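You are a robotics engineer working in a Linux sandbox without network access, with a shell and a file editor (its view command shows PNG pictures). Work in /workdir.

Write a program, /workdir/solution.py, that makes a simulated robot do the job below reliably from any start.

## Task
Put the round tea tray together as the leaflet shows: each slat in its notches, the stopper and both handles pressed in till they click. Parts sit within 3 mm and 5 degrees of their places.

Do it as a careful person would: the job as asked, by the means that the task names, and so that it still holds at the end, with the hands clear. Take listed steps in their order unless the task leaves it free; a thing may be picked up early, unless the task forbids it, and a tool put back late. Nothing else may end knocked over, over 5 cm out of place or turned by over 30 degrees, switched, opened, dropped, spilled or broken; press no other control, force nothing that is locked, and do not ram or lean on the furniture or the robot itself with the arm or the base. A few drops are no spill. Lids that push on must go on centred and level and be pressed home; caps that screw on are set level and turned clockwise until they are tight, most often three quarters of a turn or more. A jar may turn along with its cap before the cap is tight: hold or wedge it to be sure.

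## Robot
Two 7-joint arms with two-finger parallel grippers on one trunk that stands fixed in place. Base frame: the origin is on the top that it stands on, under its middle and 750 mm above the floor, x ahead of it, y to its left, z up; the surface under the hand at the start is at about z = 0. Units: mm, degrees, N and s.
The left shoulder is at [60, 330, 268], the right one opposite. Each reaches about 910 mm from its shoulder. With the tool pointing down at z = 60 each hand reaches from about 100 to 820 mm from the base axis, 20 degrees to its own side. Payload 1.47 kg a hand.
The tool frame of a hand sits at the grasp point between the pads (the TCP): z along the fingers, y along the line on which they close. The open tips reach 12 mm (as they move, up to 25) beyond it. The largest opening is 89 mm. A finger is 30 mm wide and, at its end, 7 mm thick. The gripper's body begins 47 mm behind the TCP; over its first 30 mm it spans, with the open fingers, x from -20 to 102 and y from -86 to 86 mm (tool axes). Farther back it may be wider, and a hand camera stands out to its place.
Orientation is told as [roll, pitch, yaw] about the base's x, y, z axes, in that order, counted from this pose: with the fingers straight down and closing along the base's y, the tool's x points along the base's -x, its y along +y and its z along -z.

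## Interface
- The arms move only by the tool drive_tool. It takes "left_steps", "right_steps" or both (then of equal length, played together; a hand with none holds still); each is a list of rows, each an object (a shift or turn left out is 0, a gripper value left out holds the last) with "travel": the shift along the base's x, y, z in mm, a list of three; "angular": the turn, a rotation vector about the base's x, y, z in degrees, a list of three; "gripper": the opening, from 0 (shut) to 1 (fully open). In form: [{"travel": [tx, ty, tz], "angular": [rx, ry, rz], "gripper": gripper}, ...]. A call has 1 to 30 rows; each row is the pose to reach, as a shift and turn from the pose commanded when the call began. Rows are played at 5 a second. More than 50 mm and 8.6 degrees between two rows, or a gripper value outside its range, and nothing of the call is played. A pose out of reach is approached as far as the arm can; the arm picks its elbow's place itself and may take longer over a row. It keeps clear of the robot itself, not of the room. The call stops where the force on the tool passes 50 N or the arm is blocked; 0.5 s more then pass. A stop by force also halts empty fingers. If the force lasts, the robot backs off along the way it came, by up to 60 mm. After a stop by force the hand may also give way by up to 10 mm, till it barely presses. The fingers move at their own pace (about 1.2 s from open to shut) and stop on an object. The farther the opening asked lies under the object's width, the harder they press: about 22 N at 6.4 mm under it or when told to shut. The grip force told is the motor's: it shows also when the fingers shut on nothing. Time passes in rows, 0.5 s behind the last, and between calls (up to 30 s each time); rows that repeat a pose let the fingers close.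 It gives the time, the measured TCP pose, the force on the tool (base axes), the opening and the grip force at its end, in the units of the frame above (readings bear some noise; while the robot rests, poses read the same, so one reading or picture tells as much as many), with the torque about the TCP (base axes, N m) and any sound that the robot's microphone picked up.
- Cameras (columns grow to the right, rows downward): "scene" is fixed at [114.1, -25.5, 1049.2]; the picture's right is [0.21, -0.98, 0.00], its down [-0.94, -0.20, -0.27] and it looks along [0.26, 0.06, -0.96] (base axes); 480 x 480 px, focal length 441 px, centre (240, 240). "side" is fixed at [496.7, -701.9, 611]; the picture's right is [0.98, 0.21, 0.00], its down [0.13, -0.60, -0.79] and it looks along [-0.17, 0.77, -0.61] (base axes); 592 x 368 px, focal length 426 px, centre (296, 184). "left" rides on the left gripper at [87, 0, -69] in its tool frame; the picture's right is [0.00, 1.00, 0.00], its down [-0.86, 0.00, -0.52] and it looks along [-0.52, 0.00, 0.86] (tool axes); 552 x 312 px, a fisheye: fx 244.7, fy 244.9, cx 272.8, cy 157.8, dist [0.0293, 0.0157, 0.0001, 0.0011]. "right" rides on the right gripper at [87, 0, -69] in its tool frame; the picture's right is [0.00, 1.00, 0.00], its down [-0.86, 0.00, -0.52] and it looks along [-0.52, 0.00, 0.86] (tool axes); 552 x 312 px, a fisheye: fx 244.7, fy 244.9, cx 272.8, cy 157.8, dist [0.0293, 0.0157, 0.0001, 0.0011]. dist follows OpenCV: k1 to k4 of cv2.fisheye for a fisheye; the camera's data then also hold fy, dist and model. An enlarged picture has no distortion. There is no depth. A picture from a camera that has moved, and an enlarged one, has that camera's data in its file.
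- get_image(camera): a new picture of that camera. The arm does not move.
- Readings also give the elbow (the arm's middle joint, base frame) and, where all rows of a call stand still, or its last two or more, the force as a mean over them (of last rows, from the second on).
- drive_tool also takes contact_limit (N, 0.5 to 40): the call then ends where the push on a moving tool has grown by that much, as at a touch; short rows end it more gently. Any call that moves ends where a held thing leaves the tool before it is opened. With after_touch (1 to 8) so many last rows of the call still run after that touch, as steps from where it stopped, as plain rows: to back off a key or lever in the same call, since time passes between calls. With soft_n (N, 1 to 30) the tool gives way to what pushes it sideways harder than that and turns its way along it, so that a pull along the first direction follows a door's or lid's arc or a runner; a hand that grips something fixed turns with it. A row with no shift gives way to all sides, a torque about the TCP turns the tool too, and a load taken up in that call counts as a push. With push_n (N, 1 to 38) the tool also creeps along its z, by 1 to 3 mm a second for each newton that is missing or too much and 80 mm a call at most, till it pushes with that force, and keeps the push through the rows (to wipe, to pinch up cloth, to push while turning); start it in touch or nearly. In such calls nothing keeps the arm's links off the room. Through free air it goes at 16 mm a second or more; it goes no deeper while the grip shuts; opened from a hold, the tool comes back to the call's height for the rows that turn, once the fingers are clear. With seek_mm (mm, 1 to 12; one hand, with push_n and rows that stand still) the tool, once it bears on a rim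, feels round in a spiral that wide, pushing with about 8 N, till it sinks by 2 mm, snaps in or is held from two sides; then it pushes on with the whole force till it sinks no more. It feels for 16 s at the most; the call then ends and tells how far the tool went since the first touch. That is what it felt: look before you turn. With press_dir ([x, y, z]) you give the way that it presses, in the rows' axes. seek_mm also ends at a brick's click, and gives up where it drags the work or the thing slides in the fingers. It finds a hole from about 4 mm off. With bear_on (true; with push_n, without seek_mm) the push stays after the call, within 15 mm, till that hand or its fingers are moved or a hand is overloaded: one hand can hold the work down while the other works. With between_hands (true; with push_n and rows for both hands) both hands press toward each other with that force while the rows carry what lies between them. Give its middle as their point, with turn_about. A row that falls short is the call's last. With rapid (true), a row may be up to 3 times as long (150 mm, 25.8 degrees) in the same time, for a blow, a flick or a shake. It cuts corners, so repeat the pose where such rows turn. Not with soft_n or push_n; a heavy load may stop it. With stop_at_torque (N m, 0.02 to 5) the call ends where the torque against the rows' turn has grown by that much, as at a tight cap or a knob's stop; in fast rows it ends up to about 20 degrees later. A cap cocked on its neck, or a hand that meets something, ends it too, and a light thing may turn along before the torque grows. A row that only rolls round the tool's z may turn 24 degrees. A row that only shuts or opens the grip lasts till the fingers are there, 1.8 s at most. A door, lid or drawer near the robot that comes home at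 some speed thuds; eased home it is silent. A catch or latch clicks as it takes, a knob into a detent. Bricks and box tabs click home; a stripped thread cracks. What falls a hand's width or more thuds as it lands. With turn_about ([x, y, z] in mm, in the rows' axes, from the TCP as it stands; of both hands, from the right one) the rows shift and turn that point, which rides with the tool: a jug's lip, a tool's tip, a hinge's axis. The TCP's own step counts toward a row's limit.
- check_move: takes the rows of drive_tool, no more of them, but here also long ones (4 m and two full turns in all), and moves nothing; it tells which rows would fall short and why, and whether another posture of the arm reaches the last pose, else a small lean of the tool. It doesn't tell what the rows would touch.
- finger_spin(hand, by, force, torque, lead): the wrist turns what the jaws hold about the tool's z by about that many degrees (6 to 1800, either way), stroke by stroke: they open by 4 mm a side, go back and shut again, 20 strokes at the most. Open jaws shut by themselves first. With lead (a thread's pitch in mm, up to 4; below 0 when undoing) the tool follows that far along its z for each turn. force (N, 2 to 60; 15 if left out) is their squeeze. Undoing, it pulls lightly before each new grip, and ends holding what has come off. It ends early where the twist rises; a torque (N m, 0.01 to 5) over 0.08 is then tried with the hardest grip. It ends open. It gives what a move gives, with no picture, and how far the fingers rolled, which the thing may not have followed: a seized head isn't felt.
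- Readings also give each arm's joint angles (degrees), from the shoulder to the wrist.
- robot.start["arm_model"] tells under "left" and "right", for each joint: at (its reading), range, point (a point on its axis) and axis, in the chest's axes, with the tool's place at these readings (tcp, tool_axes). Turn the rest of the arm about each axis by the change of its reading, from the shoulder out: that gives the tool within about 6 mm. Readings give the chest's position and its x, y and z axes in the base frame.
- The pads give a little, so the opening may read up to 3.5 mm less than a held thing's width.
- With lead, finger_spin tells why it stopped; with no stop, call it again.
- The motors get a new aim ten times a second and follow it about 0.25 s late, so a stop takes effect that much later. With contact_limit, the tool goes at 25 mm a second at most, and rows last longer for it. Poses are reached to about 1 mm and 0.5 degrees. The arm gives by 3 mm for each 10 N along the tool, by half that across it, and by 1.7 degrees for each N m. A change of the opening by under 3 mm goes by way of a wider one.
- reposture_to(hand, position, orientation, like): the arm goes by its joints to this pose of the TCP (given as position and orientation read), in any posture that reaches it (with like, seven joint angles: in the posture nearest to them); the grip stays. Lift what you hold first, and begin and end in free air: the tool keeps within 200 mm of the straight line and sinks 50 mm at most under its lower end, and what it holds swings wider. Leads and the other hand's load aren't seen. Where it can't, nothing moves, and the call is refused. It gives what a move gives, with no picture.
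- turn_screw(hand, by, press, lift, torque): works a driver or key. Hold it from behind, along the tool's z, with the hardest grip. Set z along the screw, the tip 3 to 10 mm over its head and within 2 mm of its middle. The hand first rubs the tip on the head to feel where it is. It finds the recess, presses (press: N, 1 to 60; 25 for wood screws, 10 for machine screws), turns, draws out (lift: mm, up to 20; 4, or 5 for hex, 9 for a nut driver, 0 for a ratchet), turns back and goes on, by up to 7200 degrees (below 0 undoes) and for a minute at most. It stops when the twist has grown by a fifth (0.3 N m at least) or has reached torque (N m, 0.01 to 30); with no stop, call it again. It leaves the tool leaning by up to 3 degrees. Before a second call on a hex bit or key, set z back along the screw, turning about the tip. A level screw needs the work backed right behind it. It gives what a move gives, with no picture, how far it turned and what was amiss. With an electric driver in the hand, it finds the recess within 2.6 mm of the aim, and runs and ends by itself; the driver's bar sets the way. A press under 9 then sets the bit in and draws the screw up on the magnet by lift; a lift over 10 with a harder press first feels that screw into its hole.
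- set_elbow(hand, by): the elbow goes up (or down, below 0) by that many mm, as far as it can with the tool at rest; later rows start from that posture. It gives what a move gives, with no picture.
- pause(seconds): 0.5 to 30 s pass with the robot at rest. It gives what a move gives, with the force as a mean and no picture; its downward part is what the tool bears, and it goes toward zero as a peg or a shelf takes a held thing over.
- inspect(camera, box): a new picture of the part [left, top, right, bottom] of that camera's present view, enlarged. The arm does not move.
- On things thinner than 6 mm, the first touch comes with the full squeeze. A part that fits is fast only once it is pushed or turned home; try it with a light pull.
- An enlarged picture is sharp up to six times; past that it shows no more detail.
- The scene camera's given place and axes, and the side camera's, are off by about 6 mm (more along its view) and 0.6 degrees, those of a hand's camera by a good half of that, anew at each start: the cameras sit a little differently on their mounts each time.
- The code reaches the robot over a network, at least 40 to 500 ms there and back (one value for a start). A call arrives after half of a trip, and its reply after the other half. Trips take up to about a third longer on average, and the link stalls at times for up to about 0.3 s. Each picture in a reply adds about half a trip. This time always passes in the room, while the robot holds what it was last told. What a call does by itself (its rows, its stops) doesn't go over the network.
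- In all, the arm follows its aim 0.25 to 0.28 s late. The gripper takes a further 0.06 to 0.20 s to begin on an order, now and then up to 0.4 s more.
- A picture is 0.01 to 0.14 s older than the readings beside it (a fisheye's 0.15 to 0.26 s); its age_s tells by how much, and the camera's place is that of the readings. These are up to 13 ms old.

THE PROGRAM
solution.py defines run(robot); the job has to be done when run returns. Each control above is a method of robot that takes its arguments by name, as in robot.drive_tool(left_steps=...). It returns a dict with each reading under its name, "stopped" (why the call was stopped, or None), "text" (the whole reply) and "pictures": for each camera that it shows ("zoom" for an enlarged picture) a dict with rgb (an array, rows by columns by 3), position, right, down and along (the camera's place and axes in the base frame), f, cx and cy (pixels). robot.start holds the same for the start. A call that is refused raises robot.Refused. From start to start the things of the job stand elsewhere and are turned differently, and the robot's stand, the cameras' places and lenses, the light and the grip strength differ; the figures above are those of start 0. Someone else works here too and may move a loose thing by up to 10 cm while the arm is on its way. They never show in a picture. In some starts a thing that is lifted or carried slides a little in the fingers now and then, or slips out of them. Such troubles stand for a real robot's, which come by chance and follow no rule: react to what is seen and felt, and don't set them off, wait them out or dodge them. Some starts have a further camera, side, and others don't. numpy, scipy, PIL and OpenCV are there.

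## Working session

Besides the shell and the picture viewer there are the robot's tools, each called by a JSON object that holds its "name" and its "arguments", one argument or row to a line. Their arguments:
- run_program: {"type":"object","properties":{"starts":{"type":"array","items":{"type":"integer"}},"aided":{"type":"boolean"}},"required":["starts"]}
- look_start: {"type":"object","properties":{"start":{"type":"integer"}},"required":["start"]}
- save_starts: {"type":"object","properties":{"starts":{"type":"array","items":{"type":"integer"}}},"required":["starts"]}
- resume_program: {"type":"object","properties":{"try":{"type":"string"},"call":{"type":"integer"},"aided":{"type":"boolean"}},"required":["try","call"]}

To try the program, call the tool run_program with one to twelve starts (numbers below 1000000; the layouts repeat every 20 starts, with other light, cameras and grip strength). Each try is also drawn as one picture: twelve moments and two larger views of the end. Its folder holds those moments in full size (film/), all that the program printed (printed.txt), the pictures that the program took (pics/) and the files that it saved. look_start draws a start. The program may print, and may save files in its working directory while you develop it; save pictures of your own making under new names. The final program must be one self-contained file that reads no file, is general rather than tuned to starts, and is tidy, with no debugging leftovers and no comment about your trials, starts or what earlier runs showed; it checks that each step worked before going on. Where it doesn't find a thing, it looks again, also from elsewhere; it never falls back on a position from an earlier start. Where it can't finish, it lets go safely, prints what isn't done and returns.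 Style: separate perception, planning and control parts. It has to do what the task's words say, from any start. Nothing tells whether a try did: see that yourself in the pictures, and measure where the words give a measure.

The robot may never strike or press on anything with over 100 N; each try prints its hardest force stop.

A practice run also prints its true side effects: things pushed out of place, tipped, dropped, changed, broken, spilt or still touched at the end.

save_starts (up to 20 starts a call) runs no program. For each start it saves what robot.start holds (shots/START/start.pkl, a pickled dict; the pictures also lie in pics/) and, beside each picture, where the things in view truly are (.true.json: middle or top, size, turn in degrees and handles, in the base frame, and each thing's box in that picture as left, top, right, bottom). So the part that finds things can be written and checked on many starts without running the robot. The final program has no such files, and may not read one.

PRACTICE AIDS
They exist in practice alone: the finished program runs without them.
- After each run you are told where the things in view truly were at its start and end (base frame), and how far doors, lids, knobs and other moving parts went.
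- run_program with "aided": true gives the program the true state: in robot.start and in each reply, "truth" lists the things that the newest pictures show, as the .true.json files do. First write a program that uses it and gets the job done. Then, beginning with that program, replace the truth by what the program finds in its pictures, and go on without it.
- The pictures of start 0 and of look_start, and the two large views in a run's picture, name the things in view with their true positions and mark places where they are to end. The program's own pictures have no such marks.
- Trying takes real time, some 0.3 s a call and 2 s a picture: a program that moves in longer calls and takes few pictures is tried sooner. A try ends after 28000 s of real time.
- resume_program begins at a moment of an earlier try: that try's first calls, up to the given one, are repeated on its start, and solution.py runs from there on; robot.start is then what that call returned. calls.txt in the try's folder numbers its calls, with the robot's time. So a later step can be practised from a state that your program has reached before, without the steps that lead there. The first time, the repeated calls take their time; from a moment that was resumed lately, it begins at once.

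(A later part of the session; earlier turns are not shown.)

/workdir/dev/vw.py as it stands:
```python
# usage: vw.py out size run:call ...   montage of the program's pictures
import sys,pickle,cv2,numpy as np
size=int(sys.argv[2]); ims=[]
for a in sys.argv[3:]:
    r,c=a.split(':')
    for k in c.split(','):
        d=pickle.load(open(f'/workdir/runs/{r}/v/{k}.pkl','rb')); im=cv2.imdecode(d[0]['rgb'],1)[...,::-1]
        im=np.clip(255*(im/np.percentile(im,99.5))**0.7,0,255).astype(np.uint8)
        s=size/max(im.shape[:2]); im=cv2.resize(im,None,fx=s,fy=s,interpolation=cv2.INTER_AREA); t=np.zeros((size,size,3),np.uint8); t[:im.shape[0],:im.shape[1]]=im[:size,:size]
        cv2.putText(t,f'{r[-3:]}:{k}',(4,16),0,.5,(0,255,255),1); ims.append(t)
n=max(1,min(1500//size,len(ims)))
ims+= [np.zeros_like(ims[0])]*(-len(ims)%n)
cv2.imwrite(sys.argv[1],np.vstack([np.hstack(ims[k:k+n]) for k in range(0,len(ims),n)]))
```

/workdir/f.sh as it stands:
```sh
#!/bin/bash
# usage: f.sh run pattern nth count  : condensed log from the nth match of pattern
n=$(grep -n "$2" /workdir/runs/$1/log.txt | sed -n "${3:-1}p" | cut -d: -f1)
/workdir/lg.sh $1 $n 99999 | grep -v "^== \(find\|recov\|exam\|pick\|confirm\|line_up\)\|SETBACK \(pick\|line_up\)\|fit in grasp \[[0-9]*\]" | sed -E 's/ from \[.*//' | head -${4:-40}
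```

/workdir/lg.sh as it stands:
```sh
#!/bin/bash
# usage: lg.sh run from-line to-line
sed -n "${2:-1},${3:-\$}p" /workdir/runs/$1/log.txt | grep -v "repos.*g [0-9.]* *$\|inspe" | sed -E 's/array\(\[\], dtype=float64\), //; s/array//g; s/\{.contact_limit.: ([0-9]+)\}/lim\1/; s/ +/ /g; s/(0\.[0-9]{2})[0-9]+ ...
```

```bash
cd /workdir && python dev/vw.py /tmp/a.png 375 014_start212:180,182,186 014_start217:373,375,377,379,381,383,390,392,399; ./f.sh 014_start217 "== insert left handle" 1 26; for r in 215 200 207 203 205; do ./f.sh 014_start$r "== insert.*handle" 1 8 | tail -5 | cut -c1-130; done
```

```text
== insert left handle[0. 106.1 56.5] [298.2 54.8 80.1] yaw 1.2 pitch -0.6 roll -179.6
 #400 l (2, [-0.4, -0.3, 0.]) -> [298.6, 54.8, 109.4] F [0.7, 0.6, 0.0] o 7.7 
 #401 l (5, [0., 0., -18.3]) lim4 -> [298.3, 55.1, 90.7] F [0.1, 0.4, -0.9] o 7.7 
 #402 l (17, [0., 0., -15.]) lim6 -> [298.7, 55.1, 87.7] F [0.5, 0.1, 0.9] o 7.7 row 7 : TOUCH 
 #403 l (6, [0., 0., -2.5]) -> [298.6, 55.0, 87.5] F [-1.2, 1.5, 3.7] o 7.7 
 #404 l (3, [0., 0., 4.6]) -> [298.3, 54.9, 89.5] F [-0.1, -0.1, -0.6] o 7.7 
 #405 l (2, [-0.7, 0.9, -0.2]) -> [297.2, 55.8, 89.3] F [-0.1, 0.5, -0.3] o 7.7 
 #406 l (15, [0., 0., -13.5]) lim6 -> [297.9, 55.3, 87.2] F [0.4, 0.5, 0.4] o 7.7 row 6 : TOUCH 
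 #407 l (6, [0., 0., -2.5]) -> [297.6, 55.3, 85.6] F [0.4, 0.4, -0.1] o 7.7 
 #408 l (3, [0., 0., 6.5]) -> [297.0, 55.7, 91.2] F [0.2, 0.5, -1.1] o 7.7 
 #409 l (2, [-1.1, -1., -1.6]) -> [296.6, 54.4, 89.4] F [-0.3, -0.4, -1.0] o 7.7 
 #410 l (15, [0., 0., -13.5]) lim6 -> [296.8, 54.7, 87.7] F [-0.1, 1.1, -0.3] o 7.7 row 5 : TOUCH 
 #411 l (6, [0., 0., -2.5]) -> [296.8, 54.9, 87.4] F [0.5, 0.7, 3.5] o 7.7 
 #412 l (3, [0., 0., 4.7]) -> [296.8, 54.7, 89.7] F [0.3, -0.2, -0.3] o 7.7 
 #413 l (2, [1.8, 1.8, -0.3]) -> [298.5, 56.1, 89.4] F [0.8, 0.3, -0.1] o 7.7 
 #414 l (15, [0., 0., -13.5]) lim6 -> [298.1, 55.8, 87.8] F [-0.1, -0.6, -0.7] o 7.7 row 5 : TOUCH 
 #415 l (6, [0., 0., -2.5]) -> [298.1, 55.9, 87.7] F [0.1, -0.5, 4.4] o 7.7 
 #416 l (3, [0., 0., 4.4]) -> [298.6, 57.1, 89.3] F [-0.2, -0.4, -0.6] o 7.7 
 #417 l (2, [0.1, -3.6, -0.1]) -> [298.2, 53.7, 89.2] F [-0.1, 0.5, -0.6] o 7.7 
 #418 l (15, [0., 0., -13.5]) lim6 -> [298.8, 53.2, 88.6] F [0.1, 0.7, 0.5] o 7.7 row 3 : TOUCH 
 #419 l (6, [0., 0., -2.5]) -> [298.7, 53.0, 88.5] F [-1.0, 2.0, 4.6] o 7.7 
 #420 l (2, [0., 0., 3.6]) -> [298.7, 53.2, 89.3] F [0.6, 0.5, -1.2] o 7.7 
 #421 l (2, [-0.5, 1.1, -0.1]) -> [298.1, 54.7, 89.1] F [1.1, 0.5, -0.9] o 7.7 
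 SETBACK insert Setback it did not go in
 #422 l (4, [0., 0., 16.8]) lim8 -> [297.8, 53.8, 106.1] F [0.2, -0.1, 0.0] o 7.7 
 m_held [424] handle [304.1 55.5 89.6] yaw -179.6 pitch 5.4 roll 0.6 s 0.67 l 98
 #333 r (17, [0., 0., -15.]) lim6 -> [309.2, 56.3, 86.2] F [0.6, 0.3, -0.7] o 8.3 row 8 : TOUCH 
 #334 r (6, [0., 0., -2.5]) -> [309.4, 56.1, 84.3] F [-2.4, -0.6, 0.7] o 8.3 
 #335 r (4, [0., 0., 8.3]) -> [310.3, 55.3, 92.7] F [0.2, -0.7, -0.4] o 8.3 
 #336 r (2, [-1.2, -0.3, -1.9]) -> [309.4, 55.7, 90.4] F [-0.8, -0.4, -0.7] o 8.3 
 #337 r (15, [0., 0., -13.5]) lim6 -> [309.0, 55.9, 79.2] F [0.0, -0.5, 0.6] o 8.3 row 15 : TOUCH {'heard': 'snap'}
 #362 r (17, [0., 0., -15.]) lim6 -> [309.6, 105.7, 81.3] F [-0.4, 0.5, 0.2] o 8.3 row 17 : TOUCH {'heard': 'snap'}
 #363 r (12, [0., 0., -10.2]) lim18 -> [309.5, 107.7, 79.6] F [-3.3, -3.3, 15.0] o 8.3 
 #364 r (2, [0., 0., 4.5]) -> [309.5, 106.4, 80.2] F [-4.1, -4.5, 9.9] o 8.3 
 #365 r (2, 0.19) -> [309.6, 105.8, 80.8] F [0.3, -0.4, -0.3] o 16.9 
 #366 r (6, [-0.3, 0.1, 25.]) lim6 -> [309.3, 105.4, 101.4] F [0.4, 0.1, -0.3] o 16.9 
 #378 r (17, [0., 0., -15.]) lim6 -> [310.1, 205.6, 80.2] F [0.1, -2.2, 4.0] o 8.6 {'heard': 'snap'}
 #379 r (12, [0., 0., -10.2]) lim18 -> [310.2, 208.6, 77.6] F [-4.8, -5.2, 14.8] o 8.9 
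 #380 r (2, [0., 0., 4.4]) -> [310.2, 207.0, 78.8] F [-3.6, -5.4, 11.4] o 8.5 
 #381 r (2, 0.19) -> [310.1, 205.7, 79.4] F [0.3, -0.5, 0.5] o 17.3 
 #382 r (6, [-0.1, 0., 25.]) lim6 -> [310.9, 206.1, 96.6] F [0.3, -0.3, -0.2] o 17.3 
 #341 r (17, [0., 0., -15.]) lim6 -> [260.4, 106.1, 87.1] F [-0.9, 0.7, 0.8] o 8.3 row 10 : TOUCH 
 #342 r (6, [0., 0., -2.5]) -> [260.4, 105.9, 84.5] F [-0.4, 0.8, -1.0] o 8.3 
 #343 r (4, [0., 0., 9.]) -> [260.2, 105.6, 94.4] F [-0.1, 0.6, -0.5] o 8.3 
 #344 r (2, [1.8, -0., -2.6]) -> [262.4, 105.4, 91.6] F [0.9, 0.2, 0.3] o 8.3 
 #345 r (15, [0., 0., -13.5]) lim6 -> [262.3, 105.6, 88.2] F [-0.7, 0.4, 1.5] o 8.3 row 8 : TOUCH 
 #390 l (17, [0., 0., -15.]) lim6 -> [247.9, 155.8, 88.0] F [-1.1, 0.6, 0.5] o 7.8 row 8 : TOUCH 
 #391 l (6, [0., 0., -2.5]) -> [247.9, 155.7, 87.8] F [-1.6, 1.6, 5.7] o 7.8 
 #392 l (3, [0., 0., 5.7]) -> [247.6, 155.7, 90.7] F [-0.5, -0.3, -0.1] o 7.8 
 #393 l (2, [-0.8, 0.8, -0.2]) -> [247.8, 156.7, 90.6] F [0.2, 0.4, 0.5] o 7.8 
 #394 l (15, [0., 0., -13.5]) lim6 -> [247.7, 156.4, 87.6] F [-0.2, 0.4, 0.8] o 7.8 row 6 : TOUCH 
```

View /tmp/a.png

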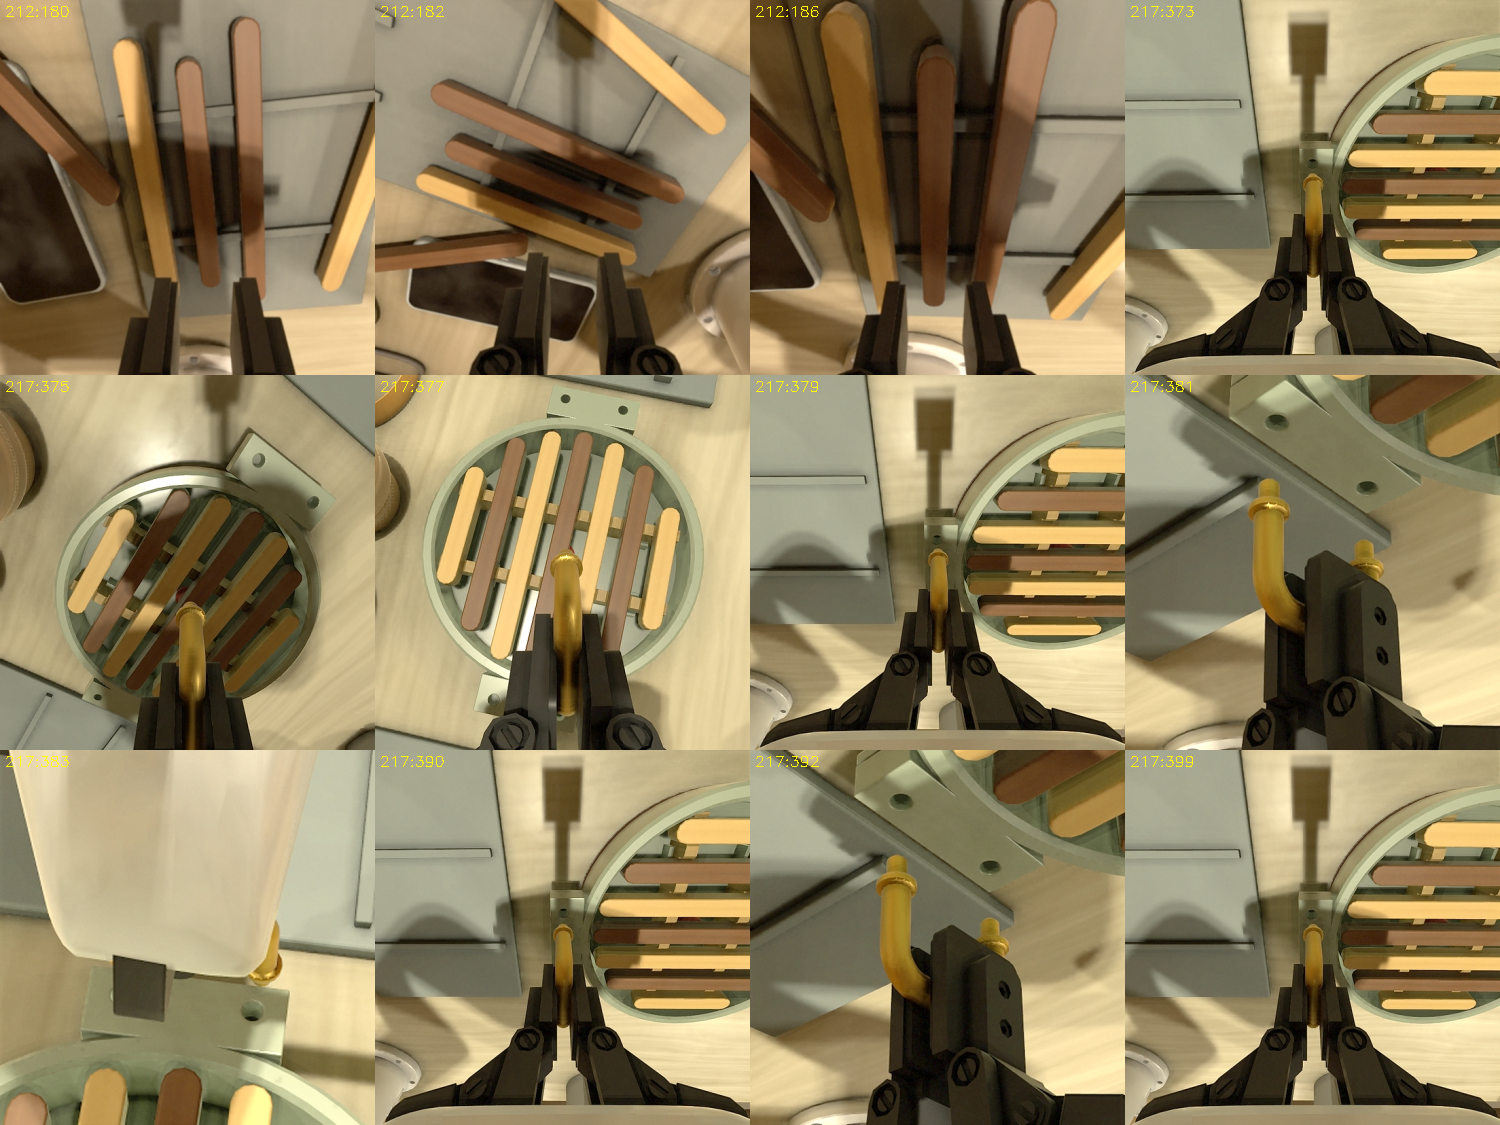

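```bash
cd /workdir; wc -l src/*; cat b.sh; cat src/00_head.py src/10_geometry.py src/20_shapes.py
```

```text
   19 src/00_head.py
  135 src/10_geometry.py
  208 src/20_shapes.py
  474 src/30_perception.py
  282 src/40_planning.py
  254 src/45_bench.py
  179 src/50_control.py
  449 src/60_job.py
 2000 total
#!/bin/bash
cd /workdir; ./build.sh src/00_head.py src/10_geometry.py src/20_shapes.py src/30_perception.py src/40_planning.py src/45_bench.py src/50_control.py src/60_job.py "$@"
"""Puts the round tea tray together in the leaflet's order.

The hand cameras survey the table, are calibrated on the tub and then measure
each part before it is gripped, in the fingers and after it is fitted. A part
that lies the wrong way up is passed from one hand to the other.

Sections: geometry, shapes, perception, planning, control, the job.
"""
import itertools
from contextlib import suppress
from dataclasses import dataclass
from functools import lru_cache, partial

import cv2
import numpy as np
from scipy import ndimage
from scipy.optimize import linear_sum_assignment
from scipy.spatial import ConvexHull, cKDTree
from scipy.spatial.transform import Rotation
# ======================================================================
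# Geometry: poses are 4 x 4 matrices, lengths mm, angles degrees
# ======================================================================

X, Y, Z = np.eye(3)
TOOL_DOWN = np.diag([-1.0, 1.0, -1.0])


def unit(v):
    v = np.asarray(v, float)
    return v / np.maximum(np.linalg.norm(v, axis=-1, keepdims=True), 1e-9)


def rot(vector):
    """Rotation matrix of a rotation vector in degrees."""
    return Rotation.from_rotvec(np.asarray(vector, float), degrees=True).as_matrix()


def rotvec(matrix):
    return Rotation.from_matrix(matrix).as_rotvec(degrees=True)


def pose(position=(0, 0, 0), rotation=None):
    T = np.eye(4)
    T[:3, 3] = position
    if rotation is not None:
        T[:3, :3] = rotation
    return T


def spin(vector):
    return pose(rotation=rot(vector))


def inv(T):
    return pose(-T[:3, :3].T @ T[:3, 3], T[:3, :3].T)


def apply(T, points):
    return np.asarray(points, float) @ T[:3, :3].T + T[:3, 3]


def shifted(T, shift):
    return pose(shift) @ T


def nudged(T, step):
    """T moved in its own frame by three shifts and a rotation vector."""
    return T @ pose(step[:3], rot(step[3:]))


def blend(A, B, share):
    """The pose that share of the straight way from A to B."""
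    turn = rotvec(B[:3, :3] @ A[:3, :3].T)
    return pose(A[:3, 3] + share * (B[:3, 3] - A[:3, 3]), rot(share * turn) @ A[:3, :3])


def gap(A, B):
    """Distance and angle between two poses."""
    return np.linalg.norm(A[:3, 3] - B[:3, 3]), np.linalg.norm(rotvec(A[:3, :3].T @ B[:3, :3]))


def angle_between(a, b):
    return np.degrees(np.arccos(np.clip(unit(a) @ unit(b), -1, 1)))


def heading(v):
    return np.degrees(np.arctan2(v[1], v[0]))


def roll_pitch_yaw(R):
    yaw = heading(R[:, 0])
    R = rot(-yaw * Z) @ R
    return [float(angle) for angle in (heading((R[1, 1], -R[1, 2])), heading((R[0, 0], -R[2, 0])), yaw)]


def frame_from(x=None, y=None, z=None):
    """Rotation with two given axes; z, or else x, is kept exactly."""
    if z is not None:
        z = unit(z)
        y = unit(np.cross(z, x if x is not None else np.cross(y, z)))
        return np.column_stack([np.cross(y, z), y, z])
    x = unit(x)
    z = unit(np.cross(x, y))
    return np.column_stack([x, np.cross(z, x), z])


def tool_rotation(yaw, pitch=0.0):
    """Fingers down, turned by yaw; a positive pitch points the hand camera more steeply down."""
    return rot(yaw * Z) @ rot(pitch * Y) @ TOOL_DOWN


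def ring(radius, z, count, centre=(0, 0)):
    t = np.linspace(0, 2 * np.pi, count, endpoint=False)
    return np.column_stack([centre[0] + radius * np.cos(t), centre[1] + radius * np.sin(t), np.full(count, float(z))])


class Boxes:
    """Boxes along the axes of one frame, each given as (x0, x1, y0, y1, z0, z1)."""

    def __init__(self, limits, T=None):
        self.limits = np.asarray(limits, float).reshape(-1, 3, 2)
        self.low, self.high = self.limits.min(2), self.limits.max(2)
        self.T = np.eye(4) if T is None else T

    def at(self, T):
        return Boxes(self.limits, T)

    def distance(self, points):
        """Signed distance of each point from the nearest box."""
        p = apply(inv(self.T), points)[:, None]
        out = np.maximum(self.low - p, p - self.high)
        return (np.linalg.norm(np.maximum(out, 0), axis=2) + np.minimum(out.max(2), 0)).min(1)

    def hides(self, points, eye, margin=0.0):
        """Which points a box covers as seen from eye."""
        back = inv(self.T)
        origin = apply(back, eye)
        ray = (apply(back, points) - origin)[:, None] + 1e-9
        a, b = (self.low - margin - origin) / ray, (self.high + margin - origin) / ray
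        enter, leave = np.minimum(a, b).max(2), np.maximum(a, b).min(2)
        return ((enter < leave) & (enter < 1) & (enter > 0)).any(1)

    def corners(self):
        pick = np.array(list(itertools.product((0, 1), repeat=3)), bool)
        return apply(self.T, np.where(pick[None], self.high[:, None], self.low[:, None]))

    def surface(self, step):
        """Points on the boxes' faces."""
        clouds = []
        for low, high in zip(self.low, self.high):
            lines = [np.linspace(a, b, int(np.ceil((b - a) / step)) + 1) for a, b in zip(low, high)]
            p = np.stack(np.meshgrid(*lines, indexing="ij"), -1).reshape(-1, 3)
            clouds.append(p[((p == low) | (p == high)).any(1)])
        return apply(self.T, np.vstack(clouds))
# ======================================================================
# Shapes: the gripper, the tub and the parts, with the ways to hold them
# ======================================================================

FULL_OPENING = 89.0
HALF_FINGER = 15.5
CAMERA_MOUNT = pose((86.7, 0, -69.2), frame_from(x=Y, z=(-0.5177, 0, 0.8556)))


def tip_reach(opening):
    """How far the finger tips stand beyond the TCP."""
    return np.sqrt(55.0 ** 2 - (opening / 2 - 9) ** 2) - 30.2


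def gripper_boxes(opening):
    """The gripper in its tool frame; the first four boxes are the fingers."""
    y, tip, x = opening / 2, tip_reach(opening), HALF_FINGER
    fingers = [(-x, x, s * y, s * (y + 7), tip - 40, tip) for s in (1, -1)]
    fingers += [(-9, 9, s * (y + 7), s * (y + 13.5), tip - 40, tip - 10.5) for s in (1, -1)]
    linkage = [(-x, x, s * max(y - 8, 0), s * (y + 19), tip - 56, tip - 38) for s in (1, -1)]
    linkage += [(-x, x, -52 - 0.38 * opening, 52 + 0.38 * opening, -85, tip - 54)]
    body = [(-22, 30, -52, 52, -80, -46), (-38, 38, -52, 52, -175, -78), (-57, -33, -16, 16, -119, -80),
            (70, 110, -14, 14, -98, -62), (30, 85, -14, 14, -125, -80), (-38, 38, -38, 38, -250, -175)]
    return Boxes(fingers + linkage + body)


@lru_cache(maxsize=64)
def gripper_skin(opening):
    """Points on the gripper, dense on the fingers."""
    limits = gripper_boxes(opening).limits
    return np.vstack([Boxes(limits[:4]).surface(4), Boxes(limits[4:7]).surface(12), Boxes(limits[7:]).surface(22)])


def tint(red=0.0, yellow=0.0, light=0.0):
    """Weights on log R, G, B that measure red over green, green over blue, and brightness."""
    return np.array([red, yellow - red, -yellow], np.float32) + np.float32(light / 3)


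LIGHT = tint(light=1)
# A finish is the tint by which it stands out, and the range of its red against its yellow.
PALE, DARK = (tint(0.3, 0.8, 0.18), (-9, 0.055)), (tint(1, -0.2, 0.06), (0.035, 0.6))
BRASS, RED = (tint(0, 0.7, 0.12), (-9, 0.07)), (tint(0.6, -0.2, 0), (0.45, 9))


def block(x0, x1, y0, y1, z0, z1):
    return np.array(list(itertools.product((x0, x1), (y0, y1), (z0, z1))), float)


def turned(*profile, x=0.0):
    """Corners of an upright round piece with the given (radius, height) rings."""
    return np.vstack([ring(radius, z, 24, (x, 0)) for radius, z in profile])


@dataclass(eq=False)
class Grip:
    T: np.ndarray       # the tool in the part's frame
    width: float
    cost: float
    fits: bool          # the part can be fitted in this grip


def grips(point, approach, closing, width, cost=0.0, fits=False, leans=(0, 15, -15, 30, -30)):
    """Grips whose finger tips reach down to point, both ways round and leaning about the closing line."""
    found = []
    for sign, lean in itertools.product((1, -1), leans):
        upright = frame_from(y=sign * np.asarray(closing), z=approach)
        R = upright @ rot(lean * Y)
        low_corner = -np.sign(lean) * HALF_FINGER * R[:, 0]
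        aside = low_corner @ upright[:, 0] * (1 - 0.8 * min(abs(lean) / 30, 1))
        tips = np.asarray(point, float) - low_corner + aside * upright[:, 0]
        found.append(Grip(pose(tips - tip_reach(width) * R[:, 2], R), width, cost + (lean / 20) ** 2, fits))
    return found


class Shape:
    """A part as convex pieces about its middle: x along it, z up when it is fitted."""

    def __init__(self, name, finish, pieces, symmetries, holds):
        self.name, self.kind, self.pieces, self.symmetries = name, name.split()[-1], pieces, symmetries
        self.tint, self.shade = finish
        self.long = self.kind in ("slat", "bearer")
        self.corners = np.vstack(pieces)
        self.size = np.ptp(self.corners, axis=0)
        self.grips = sorted(holds, key=lambda grip: grip.cost)
        self.skin = np.vstack([self._skin(piece) for piece in pieces])
        self.outline = self.skin[np.unique(np.floor(self.skin / 5), axis=0, return_index=True)[1]]

    @staticmethod
    def _skin(piece):
        lines = [np.linspace(a, b, int((b - a) / 1.2) + 2) for a, b in zip(piece.min(0), piece.max(0))]
        grid = np.stack(np.meshgrid(*lines), -1).reshape(-1, 3)
        faces = ConvexHull(piece).equations
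        outside = (grid @ faces[:, :3].T + faces[:, 3]).max(1)
        return grid[(outside < 0.1) & (outside > -1.2)]

    def lying_at(self, position, turn):
        """The ways in which the part may rest at a place; turn is the heading of a long part."""
        ways = {"slat": [(turn, 0), (turn, 90)],
                "bearer": [(turn, roll) for roll in (0, 90, -90, 180)],
                "handle": [(yaw, roll) for yaw in range(0, 360, 30) for roll in (0, 90) if roll or yaw < 180],
                "stopper": [(0, 0), (0, 180)] + [(yaw, roll) for yaw in range(0, 360, 45) for roll in (40, 100)]}
        return [pose(position, rot(yaw * Z) @ rot(roll * X)) for yaw, roll in ways[self.kind]]

    def error(self, A, B):
        """Distance and angle between two poses of the part, allowing for its symmetry."""
        if self.kind == "stopper":
            return gap(A, B)[0], angle_between(A[:3, 2], B[:3, 2])
        return min((gap(A @ S, B) for S in self.symmetries), key=lambda pair: pair[1])


HALF_TURN = [pose(), spin(180 * Z)]
NOTCH_PITCH = 23.0


def slat(name, finish, length):
    profile = (5.8, -7), (6.5, -6.3), (6.5, 6.3), (5.8, 7)
    pieces = [np.vstack([turned(*profile, x=s * (length / 2 - 6.5)) for s in (1, -1)])]
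    holds = []
    for x, s in itertools.product((0, 15, -15, 35, -35, 50, -50), (1, -1)):
        if abs(x) < length / 2 - 5:
            holds += grips((x, 0, 0), -s * Z, Y, 13, (x / 20) ** 2, fits=True)
            holds += grips((x, -s, 0), -s * Y, Z, 14, abs(abs(x) - 40) / 8)
    return Shape(name, finish, pieces, HALF_TURN + [spin(180 * X), spin(180 * Y)], holds)


def bearer():
    pieces = [block(-79, 79, -4, 4, -12, 6)]
    for middle in NOTCH_PITCH * np.arange(-3.5, 4):
        a, b = np.clip([middle - 4.6, middle + 4.6], -79, 79)
        top = np.where(np.abs([a, b]) < 79, [a + 1.5, b - 1.5], [a, b])
        pieces.append(np.vstack([block(a, b, -4, 4, 5, 10.5), block(*top, -4, 4, 11, 12)]))
    holds = []
    for x in (0, 15, -15, 28, -28):
        holds += grips((x, 0, -2), -Z, Y, 8, (x / 20) ** 2, fits=True)
    for x, s in itertools.product((23, -23, 46, -46, 68, -68), (1, -1)):
        holds += grips((x, -2 * s, 0), -s * Y, Z, 24, abs(abs(x) - 46) / 15, leans=(0, 10, -10))
        holds += grips((x, 0, 2 * s), s * Z, Y, 8, abs(abs(x) - 46) / 15)
    return Shape("bearer", PALE, pieces, HALF_TURN, holds)


def handle():
    def section(s, angle):
        out = np.array([s * np.cos(np.radians(angle)), 0, np.sin(np.radians(angle))])
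        return np.array([s * 11, 0, 7.5]) + 10 * out + ring(4, 0, 16)[:, :2] @ np.array([out, Y])

    pieces = [np.vstack([section(1, 90), section(-1, 90)])]
    for s in (1, -1):
        pieces += [np.vstack([section(s, a), section(s, a + 22.5)]) for a in np.arange(0, 90, 22.5)]
        pieces += [turned((r, z0), (r, z1), x=21 * s) for r, z0, z1 in ((4, -12, 7.5), (5.5, -14.5, -11.5), (3, -21.5, -14))]
    holds = []
    for s in (1, -1):
        holds += grips((8 * s, 0, 0), -Z, Y, 8, fits=True, leans=(0, 15, -15, 30, -30, 40, -40))
        holds += grips((5 * s, 0, 0), -Z, Y, 8, 0.3, fits=True, leans=(0, 15, -15))
        holds += grips((0, -3 * s, 5), -s * Y, X, 50, leans=(0, 10, -10, 20, -20))
        holds += grips((0, -3 * s, 9), -s * Y, X, 50, 1, leans=(0, 10, -10))
        holds += grips((0, -3 * s, -14), -s * Y, X, 53, 2, leans=(0, 10, -10))
        holds += grips((0, -3 * s, 17.5), -s * Y, Z, 8, 3, leans=(22, -22, 30, -30, 40, -40))
    holds += grips((0, 0, -6), -Z, X, 50, 5, fits=True)
    return Shape("handle", BRASS, pieces, HALF_TURN, holds)


def stopper():
    pieces = [turned((5, -11), (5, -4)), turned((9.5, -5), (9.5, -2)), turned((7, -3), (7, 9.5), (5.8, 11))]
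    turns = [spin(angle * Z) for angle in range(0, 360, 30)]
    holds = grips((0, 0, -0.5), -Z, Y, 14, fits=True, leans=(0, 15, 22, 30, 37, 44))
    holds += grips((0, 0, 3.5), -Z, Y, 14, 1, fits=True, leans=(0, 20))
    holds += grips((0, 0, -1), Z, Y, 19, leans=(0, 20))
    holds += grips((0, 0, -6), Z, Y, 10, 1, leans=(0,))
    holds += grips((-5, 0, -15), -X, Y, 19, leans=(0,))
    holds += grips((-5.5, 0, -3.5), -X, Y, 19, 1, leans=(25, -25, 35, -35, 45, -45))
    holds = [Grip(S @ grip.T, grip.width, grip.cost, grip.fits) for grip in holds for S in turns]
    return Shape("stopper", RED, pieces, turns, holds)


STOPPER, BEARER, HANDLE = stopper(), bearer(), handle()
SLATS = [slat("longest dark slat", DARK, 168), slat("long pale slat", PALE, 161),
         slat("short dark slat", DARK, 138), slat("short pale slat", PALE, 84)]

# The tub's frame: x along the bearers, y from ear to ear, z up from the table.
TUB_RADIUS, TUB_HEIGHT, TUB_FLOOR = 95.0, 42.0, 10.0
BEARER_Y, HOLE_X, HOLE_Y = 26.3, 21.0, 106.1


@dataclass(eq=False)
class Place:
    """Where a part belongs in the tub's frame; it enters its seat depth mm above that."""
    shape: Shape
    T: np.ndarray
    depth: float
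    clicks: bool = False


def leaflet():
    """The places in the order in which they are filled."""
    places = [Place(STOPPER, pose((0, 0, TUB_FLOOR + 5)), 6, clicks=True)]
    places += [Place(BEARER, pose((0, s * BEARER_Y, TUB_FLOOR + 12)), 12) for s in (1, -1)]
    for notch in (0, 1, -1, 2, -2, 3, -3):
        places.append(Place(SLATS[abs(notch)], pose((notch * NOTCH_PITCH, 0, TUB_FLOOR + 25), rot(90 * Z)), 6))
    return places + [Place(HANDLE, pose((0, s * HOLE_Y, TUB_HEIGHT + 14.5)), 7, clicks=True) for s in (1, -1)]


@lru_cache(maxsize=1)
def tub_skin():
    """Points over the tub's floor, rim and ears."""
    x, y = np.mgrid[-96:96:0.7, -116:116:0.7].reshape(2, -1)
    radius = np.hypot(x, y)
    inside = (radius < TUB_RADIUS) | ((np.abs(x) < 32) & (np.abs(y) < 115.2))
    return np.column_stack([x, y, np.where(radius > 88, TUB_HEIGHT, TUB_FLOOR)])[inside]
```

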